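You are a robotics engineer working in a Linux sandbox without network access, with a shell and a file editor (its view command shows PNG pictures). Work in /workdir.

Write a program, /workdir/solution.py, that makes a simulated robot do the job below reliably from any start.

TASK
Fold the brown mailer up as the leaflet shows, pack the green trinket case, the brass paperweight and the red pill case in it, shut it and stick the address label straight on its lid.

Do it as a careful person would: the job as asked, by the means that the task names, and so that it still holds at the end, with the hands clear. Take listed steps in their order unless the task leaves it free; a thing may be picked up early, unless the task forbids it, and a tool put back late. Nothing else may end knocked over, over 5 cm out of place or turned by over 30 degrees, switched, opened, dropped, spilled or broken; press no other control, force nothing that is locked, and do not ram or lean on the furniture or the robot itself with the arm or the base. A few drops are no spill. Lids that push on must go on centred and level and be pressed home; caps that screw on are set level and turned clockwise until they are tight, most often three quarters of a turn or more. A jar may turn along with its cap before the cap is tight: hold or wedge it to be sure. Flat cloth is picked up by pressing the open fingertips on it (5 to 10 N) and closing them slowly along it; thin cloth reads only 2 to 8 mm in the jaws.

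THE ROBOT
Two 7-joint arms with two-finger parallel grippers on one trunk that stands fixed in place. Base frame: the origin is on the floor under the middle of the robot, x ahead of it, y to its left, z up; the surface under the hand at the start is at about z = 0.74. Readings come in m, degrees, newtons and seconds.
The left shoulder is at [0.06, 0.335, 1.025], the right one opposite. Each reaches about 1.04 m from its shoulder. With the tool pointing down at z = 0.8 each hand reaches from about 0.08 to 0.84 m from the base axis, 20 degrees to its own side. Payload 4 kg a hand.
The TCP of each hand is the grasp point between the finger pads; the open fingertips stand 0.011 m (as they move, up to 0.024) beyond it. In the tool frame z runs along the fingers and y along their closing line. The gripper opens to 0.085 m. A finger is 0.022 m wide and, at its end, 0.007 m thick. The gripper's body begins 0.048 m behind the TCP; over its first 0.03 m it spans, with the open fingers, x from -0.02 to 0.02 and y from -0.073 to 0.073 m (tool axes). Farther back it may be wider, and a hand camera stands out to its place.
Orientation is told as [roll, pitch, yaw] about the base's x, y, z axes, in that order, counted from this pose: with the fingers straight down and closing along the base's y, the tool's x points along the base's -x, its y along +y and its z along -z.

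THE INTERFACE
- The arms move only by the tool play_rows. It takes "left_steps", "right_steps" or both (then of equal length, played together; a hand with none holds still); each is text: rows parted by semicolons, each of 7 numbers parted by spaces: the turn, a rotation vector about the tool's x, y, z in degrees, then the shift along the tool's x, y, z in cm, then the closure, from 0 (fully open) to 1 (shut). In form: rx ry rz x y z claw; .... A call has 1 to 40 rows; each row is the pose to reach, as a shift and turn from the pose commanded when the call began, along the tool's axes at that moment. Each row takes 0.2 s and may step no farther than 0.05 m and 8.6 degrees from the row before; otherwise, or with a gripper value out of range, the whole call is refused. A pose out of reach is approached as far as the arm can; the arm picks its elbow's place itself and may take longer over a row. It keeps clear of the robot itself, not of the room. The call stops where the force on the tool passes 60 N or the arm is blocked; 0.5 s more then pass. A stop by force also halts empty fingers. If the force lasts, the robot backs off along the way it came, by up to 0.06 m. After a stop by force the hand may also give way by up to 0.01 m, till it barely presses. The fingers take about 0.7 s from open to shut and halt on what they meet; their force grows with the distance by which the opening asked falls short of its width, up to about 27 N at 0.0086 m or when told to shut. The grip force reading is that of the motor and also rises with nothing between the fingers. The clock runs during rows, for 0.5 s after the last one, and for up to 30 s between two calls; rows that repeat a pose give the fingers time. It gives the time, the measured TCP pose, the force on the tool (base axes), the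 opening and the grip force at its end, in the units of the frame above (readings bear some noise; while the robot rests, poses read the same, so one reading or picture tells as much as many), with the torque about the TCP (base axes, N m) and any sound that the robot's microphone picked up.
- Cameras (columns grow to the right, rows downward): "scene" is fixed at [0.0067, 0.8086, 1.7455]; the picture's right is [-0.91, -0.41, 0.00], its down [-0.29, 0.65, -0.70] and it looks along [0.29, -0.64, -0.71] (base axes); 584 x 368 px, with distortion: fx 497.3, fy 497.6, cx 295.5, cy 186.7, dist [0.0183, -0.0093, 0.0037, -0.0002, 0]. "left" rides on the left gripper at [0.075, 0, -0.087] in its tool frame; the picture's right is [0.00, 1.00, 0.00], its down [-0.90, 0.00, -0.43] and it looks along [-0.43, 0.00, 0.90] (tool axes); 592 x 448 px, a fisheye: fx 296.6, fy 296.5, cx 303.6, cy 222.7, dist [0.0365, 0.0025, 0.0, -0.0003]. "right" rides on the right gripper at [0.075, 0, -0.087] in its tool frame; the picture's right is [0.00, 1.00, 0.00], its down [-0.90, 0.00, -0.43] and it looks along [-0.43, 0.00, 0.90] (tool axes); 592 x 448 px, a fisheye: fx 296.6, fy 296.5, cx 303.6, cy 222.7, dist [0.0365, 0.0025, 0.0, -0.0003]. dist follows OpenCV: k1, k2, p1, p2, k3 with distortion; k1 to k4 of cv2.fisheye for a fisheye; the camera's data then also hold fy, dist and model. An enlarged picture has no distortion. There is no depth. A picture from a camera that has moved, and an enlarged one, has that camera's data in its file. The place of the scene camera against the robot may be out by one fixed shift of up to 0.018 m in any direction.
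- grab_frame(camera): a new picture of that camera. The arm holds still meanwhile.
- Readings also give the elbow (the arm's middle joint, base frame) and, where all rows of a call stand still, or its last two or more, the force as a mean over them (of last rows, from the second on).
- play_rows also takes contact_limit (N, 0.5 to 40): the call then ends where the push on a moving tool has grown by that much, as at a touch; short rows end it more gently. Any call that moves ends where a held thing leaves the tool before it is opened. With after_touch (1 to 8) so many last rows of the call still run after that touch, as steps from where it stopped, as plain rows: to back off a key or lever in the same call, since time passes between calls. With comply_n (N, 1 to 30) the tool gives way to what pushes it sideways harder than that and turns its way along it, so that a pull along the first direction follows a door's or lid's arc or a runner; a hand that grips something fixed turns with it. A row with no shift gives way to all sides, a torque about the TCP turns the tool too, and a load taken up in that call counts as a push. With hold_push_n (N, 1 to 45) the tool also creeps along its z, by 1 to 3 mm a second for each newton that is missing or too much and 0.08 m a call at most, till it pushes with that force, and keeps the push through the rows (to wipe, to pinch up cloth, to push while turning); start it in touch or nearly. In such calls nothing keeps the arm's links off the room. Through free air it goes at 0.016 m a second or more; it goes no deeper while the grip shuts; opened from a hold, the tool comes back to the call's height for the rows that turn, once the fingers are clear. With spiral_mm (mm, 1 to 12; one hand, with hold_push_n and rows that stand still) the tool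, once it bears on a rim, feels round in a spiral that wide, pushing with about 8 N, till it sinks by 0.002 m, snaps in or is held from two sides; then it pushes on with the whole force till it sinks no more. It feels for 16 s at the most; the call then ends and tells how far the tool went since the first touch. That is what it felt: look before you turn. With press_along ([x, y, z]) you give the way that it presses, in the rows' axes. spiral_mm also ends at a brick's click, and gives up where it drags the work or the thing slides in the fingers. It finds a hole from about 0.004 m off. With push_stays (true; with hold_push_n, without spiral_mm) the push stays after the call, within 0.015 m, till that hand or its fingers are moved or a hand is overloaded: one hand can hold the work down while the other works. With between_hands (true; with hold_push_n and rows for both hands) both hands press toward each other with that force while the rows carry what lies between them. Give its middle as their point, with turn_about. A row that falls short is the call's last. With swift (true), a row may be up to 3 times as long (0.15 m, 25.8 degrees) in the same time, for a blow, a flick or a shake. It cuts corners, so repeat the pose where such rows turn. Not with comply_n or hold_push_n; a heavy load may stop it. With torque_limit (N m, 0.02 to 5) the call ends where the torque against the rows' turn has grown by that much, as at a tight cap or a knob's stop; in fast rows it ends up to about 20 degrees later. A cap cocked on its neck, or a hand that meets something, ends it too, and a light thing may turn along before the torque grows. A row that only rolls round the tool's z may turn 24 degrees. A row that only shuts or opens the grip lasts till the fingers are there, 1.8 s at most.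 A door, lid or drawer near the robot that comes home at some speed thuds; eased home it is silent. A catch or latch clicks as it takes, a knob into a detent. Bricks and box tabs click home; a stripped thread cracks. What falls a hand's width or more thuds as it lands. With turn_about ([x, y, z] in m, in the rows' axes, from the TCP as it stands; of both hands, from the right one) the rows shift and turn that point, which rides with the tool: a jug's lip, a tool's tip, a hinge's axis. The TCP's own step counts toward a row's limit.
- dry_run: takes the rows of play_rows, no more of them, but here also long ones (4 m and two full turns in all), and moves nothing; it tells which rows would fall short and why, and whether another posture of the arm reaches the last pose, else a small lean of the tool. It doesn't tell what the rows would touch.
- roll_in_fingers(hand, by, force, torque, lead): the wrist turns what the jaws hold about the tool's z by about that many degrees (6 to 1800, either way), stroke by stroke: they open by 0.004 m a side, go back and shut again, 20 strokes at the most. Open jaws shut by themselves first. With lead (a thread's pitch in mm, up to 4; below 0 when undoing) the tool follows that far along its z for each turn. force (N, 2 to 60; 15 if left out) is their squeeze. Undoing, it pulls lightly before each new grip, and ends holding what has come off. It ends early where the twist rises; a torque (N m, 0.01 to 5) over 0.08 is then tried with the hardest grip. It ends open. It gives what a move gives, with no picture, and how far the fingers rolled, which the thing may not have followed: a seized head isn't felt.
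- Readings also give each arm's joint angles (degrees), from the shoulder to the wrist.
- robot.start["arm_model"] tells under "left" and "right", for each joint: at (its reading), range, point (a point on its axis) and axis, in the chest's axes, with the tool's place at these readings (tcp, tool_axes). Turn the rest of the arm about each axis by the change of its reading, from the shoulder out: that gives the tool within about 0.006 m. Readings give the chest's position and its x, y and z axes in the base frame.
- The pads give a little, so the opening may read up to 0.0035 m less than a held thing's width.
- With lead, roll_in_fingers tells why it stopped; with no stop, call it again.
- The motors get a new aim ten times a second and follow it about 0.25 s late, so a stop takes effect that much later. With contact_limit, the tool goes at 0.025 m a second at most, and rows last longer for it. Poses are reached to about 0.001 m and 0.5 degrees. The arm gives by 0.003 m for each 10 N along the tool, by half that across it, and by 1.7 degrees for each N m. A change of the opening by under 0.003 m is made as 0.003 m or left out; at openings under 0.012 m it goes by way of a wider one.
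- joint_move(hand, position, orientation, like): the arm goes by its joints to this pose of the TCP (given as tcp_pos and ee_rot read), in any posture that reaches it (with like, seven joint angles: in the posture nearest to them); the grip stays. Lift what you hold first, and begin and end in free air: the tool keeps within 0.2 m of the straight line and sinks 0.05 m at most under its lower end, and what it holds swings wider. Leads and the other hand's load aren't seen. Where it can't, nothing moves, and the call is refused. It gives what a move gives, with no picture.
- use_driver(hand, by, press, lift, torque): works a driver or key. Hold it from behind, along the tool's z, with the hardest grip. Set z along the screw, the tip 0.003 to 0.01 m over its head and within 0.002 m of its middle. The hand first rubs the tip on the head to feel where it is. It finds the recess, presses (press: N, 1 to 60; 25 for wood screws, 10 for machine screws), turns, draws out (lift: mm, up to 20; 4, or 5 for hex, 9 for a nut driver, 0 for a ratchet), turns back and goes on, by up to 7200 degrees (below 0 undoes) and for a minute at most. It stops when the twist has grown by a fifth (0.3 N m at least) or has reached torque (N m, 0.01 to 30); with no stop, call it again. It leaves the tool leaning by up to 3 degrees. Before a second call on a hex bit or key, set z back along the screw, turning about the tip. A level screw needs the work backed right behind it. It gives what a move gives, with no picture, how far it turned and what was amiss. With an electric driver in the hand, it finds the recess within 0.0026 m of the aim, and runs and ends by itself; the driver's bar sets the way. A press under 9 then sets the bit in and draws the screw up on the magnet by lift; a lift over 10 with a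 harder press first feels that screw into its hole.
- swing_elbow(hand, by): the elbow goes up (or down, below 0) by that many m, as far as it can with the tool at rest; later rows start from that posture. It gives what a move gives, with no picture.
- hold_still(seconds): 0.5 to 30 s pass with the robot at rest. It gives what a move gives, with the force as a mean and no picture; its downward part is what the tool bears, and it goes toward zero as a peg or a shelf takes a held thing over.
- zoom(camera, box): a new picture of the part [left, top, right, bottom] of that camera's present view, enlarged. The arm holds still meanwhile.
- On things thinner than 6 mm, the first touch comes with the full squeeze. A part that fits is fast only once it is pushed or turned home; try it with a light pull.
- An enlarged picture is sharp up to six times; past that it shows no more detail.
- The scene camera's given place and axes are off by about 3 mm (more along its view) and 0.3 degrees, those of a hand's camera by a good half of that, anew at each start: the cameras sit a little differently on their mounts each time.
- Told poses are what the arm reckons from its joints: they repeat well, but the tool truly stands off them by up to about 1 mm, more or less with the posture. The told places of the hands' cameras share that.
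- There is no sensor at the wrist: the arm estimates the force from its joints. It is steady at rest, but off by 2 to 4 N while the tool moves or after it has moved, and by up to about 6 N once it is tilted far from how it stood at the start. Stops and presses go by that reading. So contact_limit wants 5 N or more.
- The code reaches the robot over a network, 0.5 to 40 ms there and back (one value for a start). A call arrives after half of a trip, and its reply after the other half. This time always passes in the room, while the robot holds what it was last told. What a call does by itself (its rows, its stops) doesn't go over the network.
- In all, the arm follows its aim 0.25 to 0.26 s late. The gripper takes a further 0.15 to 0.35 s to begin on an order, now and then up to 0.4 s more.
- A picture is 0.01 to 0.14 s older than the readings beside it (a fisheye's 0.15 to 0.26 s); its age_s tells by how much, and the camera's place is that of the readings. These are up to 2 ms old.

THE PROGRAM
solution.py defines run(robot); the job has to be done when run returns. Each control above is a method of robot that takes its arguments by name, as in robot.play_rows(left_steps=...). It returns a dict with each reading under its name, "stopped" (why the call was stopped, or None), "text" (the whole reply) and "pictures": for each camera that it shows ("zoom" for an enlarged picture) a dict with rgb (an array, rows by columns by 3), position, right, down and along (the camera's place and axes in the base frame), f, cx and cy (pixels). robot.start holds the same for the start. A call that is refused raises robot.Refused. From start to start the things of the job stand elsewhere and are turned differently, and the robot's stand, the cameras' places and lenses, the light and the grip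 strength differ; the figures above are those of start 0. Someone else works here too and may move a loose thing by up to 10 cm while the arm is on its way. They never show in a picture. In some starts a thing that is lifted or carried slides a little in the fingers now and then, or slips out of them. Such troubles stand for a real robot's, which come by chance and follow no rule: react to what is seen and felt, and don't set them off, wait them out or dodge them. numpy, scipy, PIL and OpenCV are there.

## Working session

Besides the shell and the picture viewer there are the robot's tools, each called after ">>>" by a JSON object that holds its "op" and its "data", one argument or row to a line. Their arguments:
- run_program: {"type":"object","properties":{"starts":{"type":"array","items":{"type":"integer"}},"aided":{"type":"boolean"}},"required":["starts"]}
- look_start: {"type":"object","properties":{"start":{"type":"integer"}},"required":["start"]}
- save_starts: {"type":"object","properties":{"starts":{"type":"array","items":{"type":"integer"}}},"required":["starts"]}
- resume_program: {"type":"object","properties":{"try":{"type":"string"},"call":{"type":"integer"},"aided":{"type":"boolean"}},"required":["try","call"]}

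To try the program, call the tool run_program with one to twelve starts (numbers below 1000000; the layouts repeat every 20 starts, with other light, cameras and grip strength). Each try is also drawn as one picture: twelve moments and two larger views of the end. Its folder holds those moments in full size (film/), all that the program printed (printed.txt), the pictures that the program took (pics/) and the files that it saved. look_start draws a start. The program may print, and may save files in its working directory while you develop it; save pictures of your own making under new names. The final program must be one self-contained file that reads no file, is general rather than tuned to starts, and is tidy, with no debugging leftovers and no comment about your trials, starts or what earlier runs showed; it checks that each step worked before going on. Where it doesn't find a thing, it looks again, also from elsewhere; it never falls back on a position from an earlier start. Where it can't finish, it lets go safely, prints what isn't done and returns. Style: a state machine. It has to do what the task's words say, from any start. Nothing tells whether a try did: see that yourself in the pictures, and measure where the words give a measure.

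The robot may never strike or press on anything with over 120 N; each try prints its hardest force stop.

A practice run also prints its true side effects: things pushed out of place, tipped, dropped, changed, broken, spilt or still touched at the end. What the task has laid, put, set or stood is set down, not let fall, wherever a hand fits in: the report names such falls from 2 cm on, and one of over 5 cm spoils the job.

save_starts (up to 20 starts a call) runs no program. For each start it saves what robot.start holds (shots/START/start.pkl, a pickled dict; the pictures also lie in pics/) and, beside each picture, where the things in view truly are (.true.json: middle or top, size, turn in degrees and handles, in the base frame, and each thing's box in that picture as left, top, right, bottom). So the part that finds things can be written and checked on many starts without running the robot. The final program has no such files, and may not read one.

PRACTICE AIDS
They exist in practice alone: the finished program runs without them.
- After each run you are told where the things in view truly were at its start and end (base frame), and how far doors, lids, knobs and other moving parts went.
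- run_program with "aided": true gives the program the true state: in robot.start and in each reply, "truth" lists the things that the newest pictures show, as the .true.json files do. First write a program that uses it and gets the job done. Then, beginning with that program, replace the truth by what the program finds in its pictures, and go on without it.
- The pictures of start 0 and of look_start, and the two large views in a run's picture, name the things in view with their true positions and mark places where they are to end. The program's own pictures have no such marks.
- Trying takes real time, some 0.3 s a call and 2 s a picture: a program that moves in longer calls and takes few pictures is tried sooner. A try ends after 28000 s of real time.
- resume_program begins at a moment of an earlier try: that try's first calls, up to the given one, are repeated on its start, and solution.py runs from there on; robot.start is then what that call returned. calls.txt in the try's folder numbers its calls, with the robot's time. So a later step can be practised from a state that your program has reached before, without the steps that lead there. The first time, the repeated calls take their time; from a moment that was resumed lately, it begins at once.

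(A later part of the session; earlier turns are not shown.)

```bash
cd /workdir; cat dev/motion.py dev/shapes.py
```

```text
import math
import re
import cv2
import numpy as np
from scipy.spatial.transform import Rotation

HANDS = ("left", "right")
FULL_OPEN = 85.0
TOOL_DOWN = np.diag([-1.0, 1.0, -1.0])
X, Y, Z = np.eye(3)
SHOULDER = {"left": np.array([60.0, 335.0, 1025.0]), "right": np.array([60.0, -335.0, 1025.0])}
WRIST_LENGTH, NEAREST_WRIST = 310.0, 275.0


def vec(*values):
    return np.array(values, float)


def unit(v):
    v = np.asarray(v, float)
    return v / np.linalg.norm(v)


def turn(axis, degrees):
    return cv2.Rodrigues(unit(axis) * math.radians(degrees))[0]


def rotvec(matrix):
    return Rotation.from_matrix(matrix).as_rotvec(degrees=True)


def sin(degrees):
    return math.sin(math.radians(degrees))


def cos(degrees):
    return math.cos(math.radians(degrees))


def wrap(degrees, period=360.0):
    return (degrees + period / 2) % period - period / 2


def aim(fingers, camera_side):
    z = unit(fingers)
    x = unit(np.asarray(camera_side, float) - np.dot(camera_side, z) * z)
    return np.column_stack([x, np.cross(z, x), z])


def finger_reach(opening):
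    return math.sqrt(57.5 ** 2 - (opening / 2 - 5.5) ** 2) - 33.2


class Pose:
    """A hand: the point between its fingertips (mm), its axes and its opening (mm)."""

    def __init__(self, tip, axes, opening=0.0):
        self.tip, self.axes, self.opening = np.array(tip, float), np.array(axes, float), float(opening)

    @property
    def tcp(self):
        return self.tip - self.axes[:, 2] * finger_reach(max(self.opening, 0.0))

    def moved(self, shift):
        return Pose(self.tip + shift, self.axes, self.opening)

    def opened(self, opening):
        return Pose(self.tip, self.axes, opening)

    def back(self, distance):
        return self.moved(-distance * self.axes[:, 2])

    def turned(self, point, axis, degrees):
        r = turn(axis, degrees)
        return Pose(point + r @ (self.tip - point), r @ self.axes, self.opening)

    def toward(self, other, share):
        r = Rotation.from_rotvec(rotvec(other.axes @ self.axes.T) * share, degrees=True).as_matrix()
        return Pose(self.tip + share * (other.tip - self.tip), r @ self.axes,
                    self.opening + share * (other.opening - self.opening))


class Frame:
    def __init__(self, origin, yaw):
        self.origin, self.yaw, self.axes = np.array(origin, float), float(yaw), turn(Z, yaw)

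    def point(self, *p):
        return self.origin + self.axes @ np.ravel(p)

    def local(self, point):
        return (np.asarray(point) - self.origin) @ self.axes

    def pose(self, pose):
        return Pose(self.point(pose.tip), self.axes @ pose.axes, pose.opening)

    def local_pose(self, pose):
        return Pose(self.local(pose.tip), self.axes.T @ pose.axes, pose.opening)


def wrist_offset(hand, pose):
    return pose.tcp - WRIST_LENGTH * pose.axes[:, 2] - SHOULDER[hand]


def inwardness(hand, pose):
    """How far the hand's camera is turned from its own shoulder toward the other arm; the wrist allows about 0 to 300."""
    camera, home = pose.axes[:, 0], SHOULDER[hand] - pose.tip
    angle = math.degrees(math.atan2(camera[1], camera[0]) - math.atan2(home[1], home[0]))
    return wrap((angle if hand == "left" else -angle) - 120) + 120


class Arms:
    def __init__(self, robot):
        self.robot = robot
        self.reading = robot.start
        self.clicks = 0
        self.command = {hand: self.measured(hand) for hand in HANDS}

    def measured(self, hand, opening=None):
        r = self.reading
        axes = Rotation.from_euler("xyz", r[hand + "_ee_rot"], degrees=True).as_matrix() @ TOOL_DOWN
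        if opening is None:
            opening = min(self.width(hand), FULL_OPEN)
        return Pose(np.array(r[hand + "_tcp_pos"]) * 1000 + axes[:, 2] * finger_reach(opening), axes, opening)

    def width(self, hand):
        return self.reading[hand + "_gripper_width"] * 1000

    def force(self, hand):
        return np.array(self.reading[hand + "_force"], float)

    def resync(self, hand):
        self.command[hand] = self.measured(hand, self.command[hand].opening)

    def jump(self, hand, pose, like=None):
        pose = pose.opened(self.command[hand].opening)
        angles = Rotation.from_matrix(pose.axes @ TOOL_DOWN).as_euler("xyz", degrees=True)
        extra = {} if like is None else {"like": [float(a) for a in like]}
        self.reading = self.robot.joint_move(hand=hand, position=(pose.tcp / 1000).tolist(),
                                             orientation=angles.tolist(), **extra)
        self.command[hand] = pose

    @staticmethod
    def text(start, rows):
        out = []
        for row in rows:
            shift = (row.tcp - start.tcp) @ start.axes / 10
            claw = min(1.0, max(0.0, 1 - row.opening / FULL_OPEN))
            out.append(" ".join("%.4f" % v for v in (*rotvec(start.axes.T @ row.axes), *shift, claw)))
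        return "; ".join(out)

    def rows(self, paths, speed, spin):
        count = max(len(p) for p in paths.values())
        paths = {h: [self.command[h]] + list(p) + [p[-1]] * (count - len(p)) for h, p in paths.items()}
        rows = {h: [] for h in paths}
        for i in range(count):
            steps = 1
            for p in paths.values():
                a, b = p[i], p[i + 1]
                steps = max(steps, np.linalg.norm(b.tip - a.tip) / (0.2 * speed),
                            np.linalg.norm(b.tcp - a.tcp) / 42,
                            np.linalg.norm(rotvec(b.axes @ a.axes.T)) / (0.2 * spin),
                            abs(b.opening - a.opening) / 25)
            steps = math.ceil(steps - 1e-6)
            for h, p in paths.items():
                rows[h] += [p[i].toward(p[i + 1], (k + 1) / steps) for k in range(steps)]
        return rows

    def go(self, paths, speed=150.0, spin=42.0, carrying=False, **options):
        """Plays the paths together; returns why they ended early, or None."""
        rows = self.rows({h: p if isinstance(p, list) else [p] for h, p in paths.items()}, speed, spin)
        done, total = 0, len(next(iter(rows.values())))
        while done < total:
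            batch = {h: r[done:done + 40] for h, r in rows.items()}
            steps = {h + "_steps": self.text(self.command[h], r) for h, r in batch.items()}
            self.reading = self.robot.play_rows(**steps, **options)
            text = self.reading["text"]
            self.clicks += sum(line.count("click") for line in text.split("\n") if line.startswith("heard"))
            halted = self.reading["stopped"] or ("out of reach" if "out of reach" in text else None)
            self.command.update({h: r[-1] for h, r in batch.items()})
            done += 40
            if halted:
                row = re.search(r"stopped in row (\d+)", text)
                row = int(row.group(1)) if row else 40
                left_over = {h: rows[h][done - 41 + row:] if h in rows else [self.command[h]] for h in HANDS}
                for h in HANDS:
                    self.command[h] = self.measured(h, left_over[h][0].opening if left_over[h] else self.command[h].opening)
                if carrying or "left the tool" not in text:
                    return halted
                rows = self.rows(left_over, 200.0, 42.0)
                done, total = 0, len(rows["left"])
        return None

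    def detour(self, hand, goal):
        """Poses on the way to `goal`. The camera swings round on the inner side, and the wrist keeps off its shoulder."""
        start = self.command[hand]
        middle = start.toward(goal, 0.5)
        if abs(inwardness(hand, goal) - inwardness(hand, start)) > 70:
            swing = (inwardness(hand, goal) + inwardness(hand, start)) / 2 - inwardness(hand, middle)
            middle.axes = turn(Z, swing if hand == "left" else -swing) @ middle.axes
        poses = []
        for share in np.linspace(1 / 8, 7 / 8, 7):
            pose = start.toward(middle, 2 * share) if share < 0.5 else middle.toward(goal, 2 * share - 1)
            wrist = wrist_offset(hand, pose)
            need = math.sqrt(max(0.0, NEAREST_WRIST ** 2 - wrist[1] ** 2 - wrist[2] ** 2))
            poses.append(pose.moved(X * (max(0.0, need - wrist[0]) if need else 0.0)))
        return poses + [goal]

    def wait(self, seconds):
        self.reading = self.robot.hold_still(seconds=seconds)

    def lag(self, hand):
        """How far the hand stands off its commanded place, which tells what pushes it."""
        return self.measured(hand).tcp - self.command[hand].tcp


# The mailer's own frame (mm): origin under the middle of its floor, x along the front wall to the right, y toward the lid.
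TABLE = 740.0
CARD = 3.0
HALF_DEPTH, WALL = 56.5, 58.0
EAR_HINGE, SIDE_HINGE, TOP_HINGE, INNER_HINGE, SIDE_END = 100.0, 103.0, 161.0, 168.3, 224.5
WING_HINGE, WING_END, WING_MIDDLE = 92.0, 141.0, 182.0
LID_LENGTH, FLAP_LENGTH = 109.0, 52.5
LABEL_WIDTH, LABEL_LENGTH, LABEL_HEIGHT = 60.0, 84.0, 75.0
HAND_OF = {1: "right", -1: "left"}
END_OF = {-1: "front", 1: "back"}


def rectangle(left, front, right, back):
    return [(left, front), (right, front), (right, back), (left, back)]


def mirrored(half):
    return list(half) + [(-x, y) for x, y in reversed(half)]


def circle(radius):
    return [(radius * cos(a), radius * sin(a)) for a in range(0, 360, 15)]


class Panel:
    """A flat piece, given as it lies unfolded, that may hinge on its parent along a crease."""

    def __init__(self, name, outline, parent=None, crease=(0, 0), outward=(1, 0)):
        self.name, self.parent = name, parent
        self.crease, self.axis = vec(*crease, 0), np.cross(vec(*outward, 0), Z)
        corners = np.array(outline, float)
        if cv2.contourArea(corners.astype(np.float32), True) < 0:
            corners = corners[::-1]
        ring, points, tangents = [], [], []
        for a, b in zip(corners, np.roll(corners, -1, 0)):
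            count = max(1, round(np.linalg.norm(b - a) / 6))
            ring += [a + (b - a) * k / count for k in range(0, count, 3)]
            points += [a + (b - a) * (k + 0.5) / count for k in range(count)]
            tangents += [unit(b - a)] * count
        self.ring, self.points, self.tangents = (np.pad(v, ((0, 0), (0, 1))) for v in (ring, points, tangents))


class Body:
    """Hinged panels. A state gives the plane that the body lies on, its place there and the angle of each crease."""

    def __init__(self, panels, thickness, sign):
        self.panels, self.thickness, self.sign = panels, thickness, sign
        self.creases = [p.name for p in panels if p.parent]
        self.owner = np.concatenate([[i] * len(p.points) for i, p in enumerate(panels)])
        self.points = np.vstack([p.points for p in panels])
        self.tangents = np.vstack([p.tangents for p in panels])

    def lying(self, x, y, yaw, height=0.0):
        plane = np.eye(3), (TABLE + height + self.thickness / 2) * Z
        return {"plane": plane, "x": float(x), "y": float(y), "yaw": float(yaw), **dict.fromkeys(self.creases, 0.0)}

    def placed(self, state):
        """Axes and origin of each panel."""
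        frames = {}
        for p in self.panels:
            if p.parent:
                axes, origin = frames[p.parent]
                fold = turn(p.axis, state[p.name])
                frames[p.name] = axes @ fold, origin + axes @ (p.crease - fold @ p.crease)
            else:
                axes, origin = state["plane"]
                frames[p.name] = axes @ turn(Z, state["yaw"]), origin + axes @ vec(state["x"], state["y"], 0)
        return frames

    def carry(self, state, points, owner):
        axes, origins = (np.array(v) for v in zip(*self.placed(state).values()))
        return np.einsum("nij,nj->ni", axes[owner], points) + origins[owner]

    def rings(self, state):
        return [p.ring @ axes.T + origin for p, (axes, origin) in zip(self.panels, self.placed(state).values())]


def mailer_panels():
    rim, fold, tip = HALF_DEPTH + WALL, HALF_DEPTH + WALL + LID_LENGTH, HALF_DEPTH + WALL + LID_LENGTH + FLAP_LENGTH
    notch = [(10, -rim), (7, 7 - rim), (2, 10 - rim)]
    ear = [(EAR_HINGE, 60), (150, 60), (152.5, 62), (152.5, 96.5), (127, 110.5), (EAR_HINGE, 112)]
    wing = [(WING_HINGE, 117), (108, 124), (123, 135), (134, 148), (WING_END, 163), (WING_END, 201), (WING_HINGE, 217)]
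    panels = [
        Panel("floor", rectangle(-SIDE_HINGE, -HALF_DEPTH, SIDE_HINGE, HALF_DEPTH)),
        Panel("front wall", mirrored([(EAR_HINGE, -HALF_DEPTH), (EAR_HINGE, -rim)] + notch), "floor", (0, -HALF_DEPTH), (0, -1)),
        Panel("back wall", rectangle(-EAR_HINGE, HALF_DEPTH, EAR_HINGE, rim), "floor", (0, HALF_DEPTH), (0, 1)),
        Panel("lid", rectangle(-WING_HINGE, rim, WING_HINGE, fold), "back wall", (0, rim), (0, 1)),
        Panel("flap", mirrored([(87.5, fold), (87.5, tip - 20), (85, tip - 10), (77.5, tip - 2.5), (67.5, tip)]),
              "lid", (0, fold), (0, 1))]
    for side, hand in HAND_OF.items():
        def add(name, outline, parent, crease, end=1):
            panels.append(Panel(hand + " " + name, [(side * x, end * y) for x, y in outline], parent, (side * crease, 0), (side, 0)))

        for end, name in END_OF.items():
            add(name + " ear", ear, name + " wall", EAR_HINGE, end)
        add("outer wall", rectangle(SIDE_HINGE, -58, TOP_HINGE, 58), "floor", SIDE_HINGE)
        add("wall top", [(TOP_HINGE, -58), (INNER_HINGE, -54), (INNER_HINGE, 54), (TOP_HINGE, 58)], hand + " outer wall", TOP_HINGE)
        add("inner wall", [(INNER_HINGE, -54), (SIDE_END, -51), (SIDE_END, 51), (INNER_HINGE, 54)], hand + " wall top", INNER_HINGE)
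        add("wing", wing, "lid", WING_HINGE)
    return panels


MAILER = Body(mailer_panels(), CARD, "card")
LABEL = Body([Panel("label", rectangle(-LABEL_WIDTH / 2, -LABEL_LENGTH / 2, LABEL_WIDTH / 2, LABEL_LENGTH / 2))], 0.0, "paper")
GREEN, BRASS, RED = "green trinket case", "brass paperweight", "red pill case"
ITEM_SIZE = {GREEN: (40.0, 72.0), BRASS: (43.0, 43.0), RED: (48.0, 48.0)}
ITEM_HEIGHT = 18.0


def frame_of(state):
    return Frame((state["x"], state["y"], TABLE), state["yaw"])
```

```bash
cd /workdir; cat dev/vision.py dev/plan.py
```

```text
LENS_ERRORS = ("right", "down", "along", "pitch", "pan", "roll")


def hand_spheres(pose, elbow):
    """Balls (centre, radius) that together cover a hand and its forearm."""
    half, tip = max(pose.opening, 0.0) / 2, finger_reach(max(pose.opening, 0.0))
    balls = [(0, 0, -78, 40), (0, 0, -130, 48), (-44, 0, -102, 30), (80, 0, -97, 32), (58, -22, -160, 38), (58, 22, -160, 38)]
    for s in (-1, 1):
        balls += [(0, s * (half + 5), tip - d, 14) for d in (6, 18, 30)]
        balls += [(0, s * (half + 16), tip - 47, 20), (0, s * (half / 2 + 36), -55, 23), (0, s * (half / 3 + 42), -76, 25)]
    balls += [(0, 0, -d, 50) for d in (180, 220, 265, WRIST_LENGTH)]
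    balls = np.array(balls, float)
    centres = pose.tcp + balls[:, :3] @ pose.axes.T
    return np.vstack([centres, np.linspace(centres[-1], elbow, 8)]), np.concatenate([balls[:, 3], np.full(8, 55.0)])


class View:
    """A picture of a hand's fisheye camera, with the parts that the robot itself hides."""

    def __init__(self, hand, picture, spheres, lens):
        self.hand, self.lens = hand, lens
        self.told_place = 1000 * np.array(picture["position"], float)
        self.told_axes = np.column_stack([unit(picture[k]) for k in ("right", "down", "along")])
        self.focal, self.middle = vec(picture["f"], picture["fy"]), vec(picture["cx"], picture["cy"])
        self.distortion = np.concatenate([np.array(picture["dist"][:4], float)[::-1], [1.0]])
        red, green, blue = cv2.split(np.log(cv2.GaussianBlur(np.asarray(picture["rgb"], np.float32), (0, 0), 0.8) + 4))
        self.colour = cv2.merge([red - green, green - blue, green])
        self.open = self.unhidden(*spheres)
        self.signs = {}

    def camera(self, lens=None):
        error = np.array([(lens or self.lens)[self.hand, k] for k in LENS_ERRORS])
        return self.told_place + self.told_axes @ error[:3], self.told_axes @ cv2.Rodrigues(np.radians(error[3:]))[0]

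    def project(self, points, lens=None):
        place, axes = self.camera(lens)
        rays = (points - place) @ axes
        across = np.hypot(rays[..., 0], rays[..., 1]) + 1e-9
        angle = np.minimum(np.arctan2(across, rays[..., 2]), 1.9)
        return self.middle + self.focal * rays[..., :2] * (angle * np.polyval(self.distortion, angle ** 2) / across)[..., None]

    def unhidden(self, centres, radii):
        mask = np.zeros(self.colour.shape[:2], np.uint8)
        cv2.circle(mask, tuple(int(v) for v in self.middle), int(1.03 * self.focal[0]), 1, -1)
        place = self.camera()[0]
        for centre, radius in zip(centres, radii):
            distance = np.linalg.norm(centre - place)
            ray = (centre - place) / distance
            spread = math.asin(min(1.0, radius / distance))
            if distance > 1.15 * radius and math.acos(ray @ self.told_axes[:, 2]) - spread < 1.1:
                axes = aim(ray, self.told_axes[:, 0] + 0.01 * Z)
                rim = ray * math.cos(spread) + np.array(circle(math.sin(spread))) @ axes[:, :2].T
                cv2.fillPoly(mask, [np.int32(self.project(place + rim))], 0)
        return mask

    @staticmethod
    def sample(image, pixels):
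        flat = np.asarray(pixels, np.float32).reshape(-1, 2)
        padded = np.resize(flat, (len(flat) // 1000 + 1, 1000, 2))
        values = cv2.remap(image, padded, None, cv2.INTER_LINEAR)
        return values.reshape(-1, *image.shape[2:])[:len(flat)].reshape(pixels.shape[:-1] + image.shape[2:])

    def outline(self, body, state):
        """The pixels that the body would cover."""
        mask = np.zeros_like(self.open)
        rings = body.rings(state)
        pixels = np.int32(np.round(16 * self.project(np.vstack(rings))))
        for polygon in np.split(pixels, np.cumsum([len(r) for r in rings[:-1]])):
            cv2.fillPoly(mask, [polygon], 1, shift=4)
        return mask

    def learn_table(self, mailer=None):
        """Notes the table's colour, and from it what looks like card, paper or a thing to pack."""
        ground = np.stack(np.meshgrid(np.arange(385, 735, 8.0), np.arange(-640, 400, 8.0), [TABLE]), -1).reshape(-1, 3)
        pixels = self.project(ground)
        free = self.open if mailer is None else self.open & (1 - cv2.dilate(self.outline(MAILER, mailer), np.ones((9, 9))))
        seen = self.sample(free, pixels) > 0
        if seen.sum() < 40:
            self.open[:] = 0
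            seen[:] = True
        colour = self.colour - np.float32(np.median(self.sample(self.colour, pixels[seen]), 0))
        redness, yellowness, light = cv2.split(colour)
        tint = np.hypot(redness, yellowness - np.clip(yellowness, 0, 0.07))
        self.relative = colour
        self.signs = {"card": np.clip((yellowness - 0.5 * redness) / 0.065, -0.5, 1.6),
                      "paper": np.clip((light - yellowness) / 0.7, -0.5, 1.6),
                      "item": np.clip(np.maximum(tint / 0.13, (light - 0.2) / 0.4), 0, 1.2)}
        return self


def outline_samples(view, body, state, only_seen=True):
    """The edge points of the body that lie on its outline in the view: owners, points, pixels and outward normals."""
    def pixels(points):
        return view.project(body.carry(state, points, body.owner))

    middle = pixels(body.points)
    along = pixels(body.points + body.tangents) - middle
    normal = along[:, ::-1] * (1, -1) / (np.linalg.norm(along, axis=1)[:, None] + 1e-9)
    normal *= np.sign(np.sum(normal * (pixels(body.points + np.cross(body.tangents, Z)) - middle), 1))[:, None]
    face = np.sign(np.sum(normal * (pixels(body.points + Z) - middle), 1))
    points = body.points + np.outer(face * body.thickness / 2, Z)
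    edge = pixels(points)
    cover = view.outline(body, state)
    keep = np.linalg.norm(along, axis=1) > 0.25
    for start, step, covered in ((edge, 2, 0), (edge, 5, 0), (middle, -3, 1)):
        keep &= view.sample(cover, start + step * normal) == covered
        if only_seen:
            keep &= view.sample(view.open, start + 2 * step * normal) > 0
    return body.owner[keep], points[keep], edge[keep], normal[keep]


def edge_offsets(view, sign, edge, normal, reach):
    """How far outward (pixels) the picture shows each edge; NaN where it shows none."""
    steps = np.arange(-reach - 3, reach + 4)
    grid = edge[:, None, None] + normal[:, None, None] * steps[:, None, None] + (normal[:, ::-1] * (1, -1))[:, None, None] * vec(-2, 0, 2)[:, None]
    profile = view.sample(view.signs[sign], grid).mean(2)
    windows = np.lib.stride_tricks.sliding_window_view(profile, 7, axis=1)
    inside, outside = windows[..., :3] @ vec(0.3, 0.35, 0.35), windows[..., 4:] @ vec(0.35, 0.35, 0.3)
    drop = inside - outside
    usable = (inside > 0.45) & (view.sample(view.open, grid[:, 3:-3, 1]) > 0)
    merit = np.minimum(drop, 1.0) * usable * (1 - 0.4 * (steps[3:-3] / reach) ** 2) + 0.05 * drop
    best = np.clip(merit.argmax(1), 1, 2 * reach - 1)
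    rows = np.arange(len(edge))
    before, peak, after = (drop[rows, best + k] for k in (-1, 0, 1))
    fine = np.clip((after - before) / np.maximum(2 * (2 * peak - before - after), 1e-3), -1, 1)
    return np.where((peak > 0.35) & usable[rows, best], best - reach + fine, np.nan)


def fit(views, body, state, slack, reaches=(12, 8, 5, 4)):
    """Lays the body's outline on the edges in the views.

    `slack` tells for each free entry of the state, or of the cameras' errors, how far off it may be.
    Returns the new state, the share of the outline that matches, and how far off each entry may still be.
    """
    names, spread = list(slack), np.array(list(slack.values()), float)
    state = {**state, **views[0].lens}
    prior = np.array([state[n] for n in names])
    matched, doubt = 0.0, spread
    for reach in reaches:
        slopes, errors, total = [np.zeros((0, len(names)))], [np.zeros(0)], 0
        for view in views:
            owner, points, edge, normal = outline_samples(view, body, state)
            if len(edge) < 4:
                continue
            offset = edge_offsets(view, body.sign, edge, normal, reach)
            world = body.carry(state, points, owner)
            scale = np.hypot(0.7, 0.7 * view.focal[0] / np.linalg.norm(world - view.told_place, axis=1))
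            base = view.project(world, state)
            columns = []
            for name in names:
                nudged = {**state, name: state[name] + 0.1}
                moved = world if name in view.lens else body.carry(nudged, points, owner)
                columns.append(np.sum((view.project(moved, nudged) - base) * normal, 1) / 0.1)
            found = np.isfinite(offset)
            slopes.append((np.column_stack(columns) / scale[:, None])[found])
            errors.append(((offset + np.sum((edge - base) * normal, 1)) / scale)[found])
            total += len(edge)
        slopes, errors = np.vstack(slopes), np.concatenate(errors)
        now = np.array([state[n] for n in names])
        step = np.zeros(len(names))
        for width in (reach, reach / 2, reach / 4, 1.0):
            weight = 0.25 / (1 + ((errors - slopes @ step) / max(width, 1.0)) ** 2)
            information = slopes.T @ (slopes * weight[:, None]) + np.diag(spread ** -2)
            step = np.linalg.solve(information, slopes.T @ (weight * errors) + (prior - now) / spread ** 2)
        state.update(zip(names, (now + step).tolist()))
        views[0].lens.update({n: state[n] for n in names if n in views[0].lens})
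        matched = np.sum(np.abs(errors - slopes @ step) < 2) / max(total, 12)
        doubt = np.sqrt(np.diag(np.linalg.inv(information)))
    return {n: v for n, v in state.items() if n not in views[0].lens}, matched, dict(zip(names, doubt))


class Map:
    """A level plane at a height over the table, cut into square cells."""

    def __init__(self, low, high, cell, height=0.0):
        self.low, self.cell = np.array(low, float), cell
        xs, ys = (np.arange(a, b, cell, dtype=float) for a, b in zip(low, high))
        self.points = np.stack(np.meshgrid(xs, ys, [TABLE + height]), -1)[:, :, 0]

    def read(self, view, image):
        return view.sample(image, view.project(self.points))

    def merged(self, views, sign):
        """The mean of a sign over the views that show each cell, and which cells are shown at all."""
        seen = [self.read(v, v.open) for v in views]
        total = sum(self.read(v, v.signs[sign]) * s for v, s in zip(views, seen))
        return np.float32(total / np.maximum(sum(seen), 1)), sum(seen) > 0

    def place(self, cell):
        return self.low + self.cell * np.asarray(cell, float)

    def match(self, image, body, yaws, band):
        """Where the flat body stands out most from a band around it."""
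        size = int((np.linalg.norm(body.points, axis=1).max() + band) / self.cell) + 2
        kernel = cv2.getStructuringElement(cv2.MORPH_ELLIPSE, (2 * round(band / self.cell) + 1,) * 2)
        padded = cv2.copyMakeBorder(image, *[size] * 4, cv2.BORDER_CONSTANT)
        best = (-np.inf,)
        for yaw in yaws:
            mask = np.zeros((2 * size + 1,) * 2, np.float32)
            for ring in body.rings(body.lying(0, 0, yaw)):
                cv2.fillPoly(mask, [np.int32(np.round(ring[:, :2] / self.cell + size))], 1)
            inner, outer = mask - cv2.erode(mask, kernel), cv2.dilate(mask, kernel) - mask
            _, score, _, cell = cv2.minMaxLoc(cv2.matchTemplate(padded, inner / inner.sum() - outer / outer.sum(), cv2.TM_CCORR))
            best = max(best, (score, *self.place(cell), yaw))
        return best[1:]


PLACE = {"x": 12.0, "y": 12.0, "yaw": 6.0}


def find_blank(views):
    plane = Map((130, -640), (950, 560), 4)
    image, seen = plane.merged(views, "card")
    x, y, yaw = plane.match(np.float32(np.where(seen, np.clip(image, 0, 1), 0.3)), MAILER, range(-180, 180, 4), 14)
    state, matched, _ = fit(views, MAILER, MAILER.lying(x, y, yaw), PLACE)
    return state if matched > 0.6 else None


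def swept(views, state, creases):
    """The state in which the creases, turned alike, cover the most card and the least of anything else."""
    gains = [np.float32((2 * np.clip(v.signs["card"], 0, 1) - 1) * v.open) for v in views]

    def merit(trial):
        covered = sum(cv2.sumElems(cv2.bitwise_and(g, g, mask=v.outline(MAILER, trial)))[0] for v, g in zip(views, gains))
        return covered - 3 * abs(trial[creases[0]] - state[creases[0]])

    lowest = 0 if "wall" in creases[0] else -60
    return max([state] + [{**state, **dict.fromkeys(creases, float(a))} for a in range(lowest, 125, 5)], key=merit)


def shifted(views, state, reach, step):
    """The place nearby at which the mailer's outline agrees best with the views."""
    shifts = np.stack(np.meshgrid(*[np.arange(-reach, reach + 1, step, dtype=float)] * 2, [0.0]), -1).reshape(-1, 3)
    best = (-np.inf, 0.0, 0.0, 0.0)
    probes = []
    for view in views:
        owner, points, edge, normal = (v[::3] for v in outline_samples(view, MAILER, state, False))
        if len(edge):
            gap = normal * (0.6 * step * view.focal[0] / np.linalg.norm(MAILER.carry(state, points, owner) - view.told_place, axis=1))[:, None]
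            probes.append((view, owner, points, gap, np.float32(np.clip(view.signs["card"], 0, 1))))
    for yaw in state["yaw"] + np.arange(-reach, reach + 1, step) / 3:
        score = np.zeros(len(shifts))
        for view, owner, points, gap, card in probes:
            pixels = view.project(MAILER.carry({**state, "yaw": yaw}, points, owner) + shifts[:, None])
            seen = view.sample(view.open, pixels - gap) * view.sample(view.open, pixels + gap)
            score += np.sum(seen * (view.sample(card, pixels - gap) - view.sample(card, pixels + gap)), 1)
        best = max(best, (score.max(), *shifts[score.argmax(), :2], yaw))
    return {**state, "x": state["x"] + best[1], "y": state["y"] + best[2], "yaw": best[3]}


def track_mailer(views, state, unsure):
    """Follows the mailer from its last state; `unsure` lists the groups of creases that may have changed much."""
    best = None, 0.0
    for searches in ((), ((24, 8),), ((120, 15), (16, 8))):
        guess = state
        for reach, step in searches:
            guess = shifted(views, guess, reach, step)
        for creases in unsure:
            guess = swept(views, guess, creases)
        bent = {n: 4.0 for n in MAILER.creases if guess[n]}
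        guess, matched, doubt = fit(views, MAILER, guess, {**PLACE, **bent})
        if matched > best[1] and max(doubt[n] for n in PLACE) < 2:
            best = guess, matched
        if best[1] > 0.8:
            break
    return best


def find_label(views, low=(220, -60), high=(780, 560)):
    """The label that waits on its dispenser, with its free end toward the robot."""
    plane = Map(low, high, 3, LABEL_HEIGHT)
    found = []
    for view in views:
        image, seen = plane.merged([view], "paper")
        image = cv2.morphologyEx(np.clip(image, 0, 1), cv2.MORPH_CLOSE, np.ones((3, 3)))
        x, y, yaw = plane.match(np.float32(np.where(seen, image, 0.4)), LABEL, range(-170, -5, 6), 9)
        state, matched, doubt = fit([view], LABEL, LABEL.lying(x, y, yaw, LABEL_HEIGHT), PLACE, (6, 4, 4))
        if matched > 0.7 and max(doubt.values()) < 2.5:
            found.append((doubt["yaw"] / matched ** 2, state))
    return min(found, key=lambda f: f[0])[1] if found else None


def find_table_edge(views):
    plane = Map((150, -560), (450, 380), 3)
    steps = []
    for view in views:
        warmth = plane.read(view, view.relative[..., 0] + view.relative[..., 1])
        seen = plane.read(view, view.open) > 0
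        step = np.clip(warmth[:, 3:] - warmth[:, :-3], -0.3, 0.3)
        steps.append(np.where(seen[:, 3:] & seen[:, :-3], step, 0))
    profile = np.vstack(steps).mean(0)
    return plane.place((profile.argmax() + 1.5, 0))[0] if profile.max() > 0.04 else None


def find_leaflet(views, dispenser):
    """Points of the table that the white leaflet stands on or hides."""
    plane = Map((560, -640), (960, 560), 8)
    points = []
    for view in views:
        white = (plane.read(view, view.signs["paper"]) > 0.7) & (plane.read(view, view.open) > 0)
        white &= np.linalg.norm(plane.points - dispenser, axis=2) > 130
        count, parts, sizes, _ = cv2.connectedComponentsWithStats(np.uint8(white))
        points.append(plane.points[np.isin(parts, [i for i in range(1, count) if sizes[i, 4] * plane.cell ** 2 > 5000])])
    return np.vstack(points)


def find_blobs(view, plane):
    """Small things that stand out from table and card, each with the name that its colour tells, if any."""
    mask = cv2.morphologyEx(np.uint8(plane.read(view, view.signs["item"]) > 0.6), cv2.MORPH_CLOSE, np.ones((3, 3)))
    colour, seen = plane.read(view, view.relative), plane.read(view, view.open) > 0
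    paper = plane.read(view, view.signs["paper"])
    blobs = []
    for contour in cv2.findContours(mask, cv2.RETR_EXTERNAL, cv2.CHAIN_APPROX_NONE)[0]:
        hull = cv2.convexHull(contour)
        centre, sides, angle = cv2.minAreaRect(hull)
        width, length = sorted((np.array(sides) + 0.8) * plane.cell)
        if not (34 < width < 68 and length < 100 and cv2.contourArea(contour) > 0.6 * cv2.contourArea(hull)):
            continue
        inside = cv2.fillConvexPoly(np.zeros_like(mask), hull, 1)
        rim, around = (cv2.dilate(inside, np.ones((size, size))) > inside for size in (3, 13))
        if not seen[rim].all() or np.mean(paper[around] > 0.7) > 0.25:
            continue
        redness, yellowness, light = np.median(colour[(inside & mask) > 0], 0)
        if length > 68 and redness < -0.12 and (yellowness > 0 or length > 1.55 * width):
            name = GREEN
        elif redness > 0.05 and yellowness < 0.09:
            name = RED
        elif yellowness > 0.12 and redness < 0.05 and width < 50:
            name = BRASS
        elif light > 0.1 and width < 54:
            name = None
        else:
            continue
        blobs.append((name, Frame((*plane.place(centre), TABLE), angle + 90 * (sides[0] > sides[1]))))
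    return blobs


def find_items(views, known):
    """The things to pack that the views show whole. One that glares is told by where it was last."""
    plane = Map((220, -760), (860, 330), 1.5, ITEM_HEIGHT / 2)
    found = []
    for view in views:
        for name, place in find_blobs(view, plane):
            near = [n for n in known if n != GREEN and np.linalg.norm(known[n].origin - place.origin) < 25]
            if name or near:
                found.append((np.linalg.norm(place.origin - view.told_place), name or near[0], place))
    return {name: place for _, name, place in sorted(found, key=lambda f: -f[0])}


# Rectangles (left, front, right, back) in the mailer's frame: what it covers, and what the hands sweep low down.
FLAT_AREA = [(-228, -60, 228, 60), (-153, -115, 153, 115), (-141, 115, 141, 218), (-88, 218, 88, 276)]
RAISED_AREA = [(-228, -60, 228, 60), (-153, -115, 153, 115)]
FLAT_ROOM = [(-245, -120, 245, 120), (-165, 120, 260, 285)]
RAISED_ROOM = [(-335, -150, 335, 150)]
ITEM_ROOM = [(-260, -150, 290, 260)]


def clearance(frame, rectangles, points):
    """How far each point lies outside all the rectangles; negative inside."""
    local = frame.local(np.reshape(points, (-1, 3)))[:, None, :2]
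    sides = np.array(rectangles, float)
    beyond = np.maximum(sides[:, :2] - local, local - sides[:, 2:])
    return (np.linalg.norm(np.maximum(beyond, 0), axis=2) + np.minimum(beyond.max(2), 0)).min(1)


def between(start, goal, count):
    turned = wrap(goal.yaw - start.yaw)
    return [Frame(start.origin + k * (goal.origin - start.origin), start.yaw + k * turned) for k in np.linspace(0, 1, count)]


class Table:
    """What stands round the work and must be left as it is."""

    def __init__(self, edge, label, leaflet):
        self.edge, self.label, self.leaflet = edge, label, leaflet

    def dispenser(self, with_label):
        """Points round the dispenser's foot, and round the label that juts out over it."""
        front = -LABEL_LENGTH / 2 if with_label else 10
        return np.array([self.label.point(x, y, 0) for x in (-42, 0, 42) for y in np.linspace(front, 138, 6)])

    def workplace(self, start, flat):
        """Where to slide the mailer so that both arms reach it and nothing stands in their way."""
        area, room = (FLAT_AREA, FLAT_ROOM) if flat else (RAISED_AREA, RAISED_ROOM)
        leaflet = self.leaflet[self.leaflet[:, 0] < self.leaflet[:, 0].min(initial=np.inf) + 70][::3]
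        foot, tall = np.vstack([self.dispenser(False), leaflet]), np.vstack([self.dispenser(True), leaflet])
        had = min(12.0, clearance(start, area, foot).min())
        options = []
        for yaw in (-95, -90, -85, -80, -75):
            for y in range(-280, 41, 10):
                for x in range(400, 561, 10):
                    place = Frame((x, y, TABLE), yaw)
                    over = place.point(15, -HALF_DEPTH - WALL, 0)[0] - self.edge
                    if over < -25 or (flat and -8 < over < 28):
                        continue
                    best_x, best_y = (470, -60) if flat else (515, -90)
                    reach = np.linalg.norm((place.point(28, 0, 0) - SHOULDER["left"])[:2])
                    cost = (abs(x - best_x) * (0.5 if flat else 1) + 0.3 * abs(y - best_y) + 2 * abs(yaw + 85) + 5 * max(0, reach - 680)
                            + 5 * max(0, (440 if flat else 490) - x) + 6 * max(0, -clearance(place, room, tall).min()))
                    options.append((cost, len(options), place))
        for _, _, place in sorted(options):
            if all(clearance(f, area, foot).min() >= had - 3 for f in between(start, place, 8)):
                return place
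        return None

    def parking(self, item, others, frames):
        """The nearest spot at which the item is clear of the mailer in all the frames, or None if it is clear already."""
        def gap(points):
            return np.min([clearance(f, ITEM_ROOM, points) for f in frames], 0)

        if gap(item.origin)[0] > 30:
            return None
        spots = Map((max(self.edge + 70, 340), -670), (680, -200), 10).points.reshape(-1, 3)
        reach = np.linalg.norm((spots - SHOULDER["right"])[:, :2], axis=1)
        cost = np.linalg.norm(spots - item.origin, axis=1) + 20 * np.maximum(0, 40 - gap(spots))
        cost += 5 * np.maximum(0, np.abs(reach - 520) - 110)
        for points, distance in ((np.reshape([o.origin for o in others], (-1, 3)), 110), (self.leaflet, 130)):
            nearest = np.linalg.norm(spots[:, None] - points, axis=2).min(1, initial=np.inf)
            cost += 20 * np.maximum(0, distance - nearest)
        return spots[cost.argmin()]

    def grip_frame(self, name, item, others, tilts):
        """The way round to take an item with the right hand: a frame whose x is the closing line, and the hand's tilt."""
        reach = ITEM_SIZE[name][0] / 2 + 23
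        options = []
        for yaw in item.yaw + np.arange(0, 360, 180 if name == GREEN else 10):
            for tilt in tilts:
                frame = Frame(item.origin, yaw)
                pose = frame.pose(item_grip(tilt))
                inward, wrist = inwardness("right", pose), np.linalg.norm(wrist_offset("right", pose))
                cost = 0.2 * abs(inward - 25) + 3 * max(0, -inward) + abs(tilt - tilts[0]) + 3 * max(0, 275 - wrist, wrist - 715)
                for other, place in others.items():
                    width, length = ITEM_SIZE[other]
                    rim = [place.point(*p, 0) for p in (circle(width / 2) if width == length else rectangle(-20, -36, 20, 36) + [(20, 0), (-20, 0)])]
                    cost += 6 * max(0, 6 - clearance(frame, [(-reach, -12, reach, 12)], rim).min())
                cost += 2 * max(0, 10 - clearance(frame, [(-60, -70, 60, 20)], self.leaflet).min(initial=10))
                options.append((cost, len(options), frame, tilt))
        return min(options)[2:]


def leaning(side, lean, camera=-Y):
    """Axes of a hand that leans out to its side by `lean`."""
    return aim(-vec(side * sin(lean), 0, cos(lean)), camera)


def item_grip(tilt):
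    return Pose(vec(0, 4 * sin(tilt), 5 + 7 * abs(sin(tilt))), turn(X, tilt) @ leaning(1, 0))


def label_grip(side, swing, dip=0.0):
    """The hand that pinches a front corner of the label, pointing inward by `swing` and down by `dip`."""
    heading = vec(-side * sin(swing), cos(swing), 0)
    corner = vec(side * LABEL_WIDTH / 2, -LABEL_LENGTH / 2, 0)
    return Pose(corner + 19 * unit(vec(-side, 1, 0)), aim(heading * cos(dip) - Z * sin(dip), -side * np.cross(heading, Z)))


def touching(point, normal, axes, press=0.0):
    """The shut hand whose tip touches the card at `point`, from the side that `normal` points to."""
    half = 11 * abs(normal @ axes[:, 0]) + 7 * abs(normal @ axes[:, 1])
    return Pose(point + normal * (half + CARD / 2 - press), axes)


def wall_axes(end, angle):
    """Foot, up direction and outer normal of the front (end -1) or back (end 1) wall, folded by `angle`."""
    return (vec(0, end * HALF_DEPTH, CARD / 2), vec(0, end * cos(angle), sin(angle)),
            vec(0, end * sin(angle), -cos(angle)))


def lid_axes(lid, flap):
    """The flap's crease and the directions of lid and flap, for a lid that leans forward by `lid` from upright."""
    along = vec(0, -sin(lid), cos(lid))
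    return vec(0, HALF_DEPTH + 2, WALL + CARD / 2) + LID_LENGTH * along, along, vec(0, -sin(lid + flap), cos(lid + flap))
```

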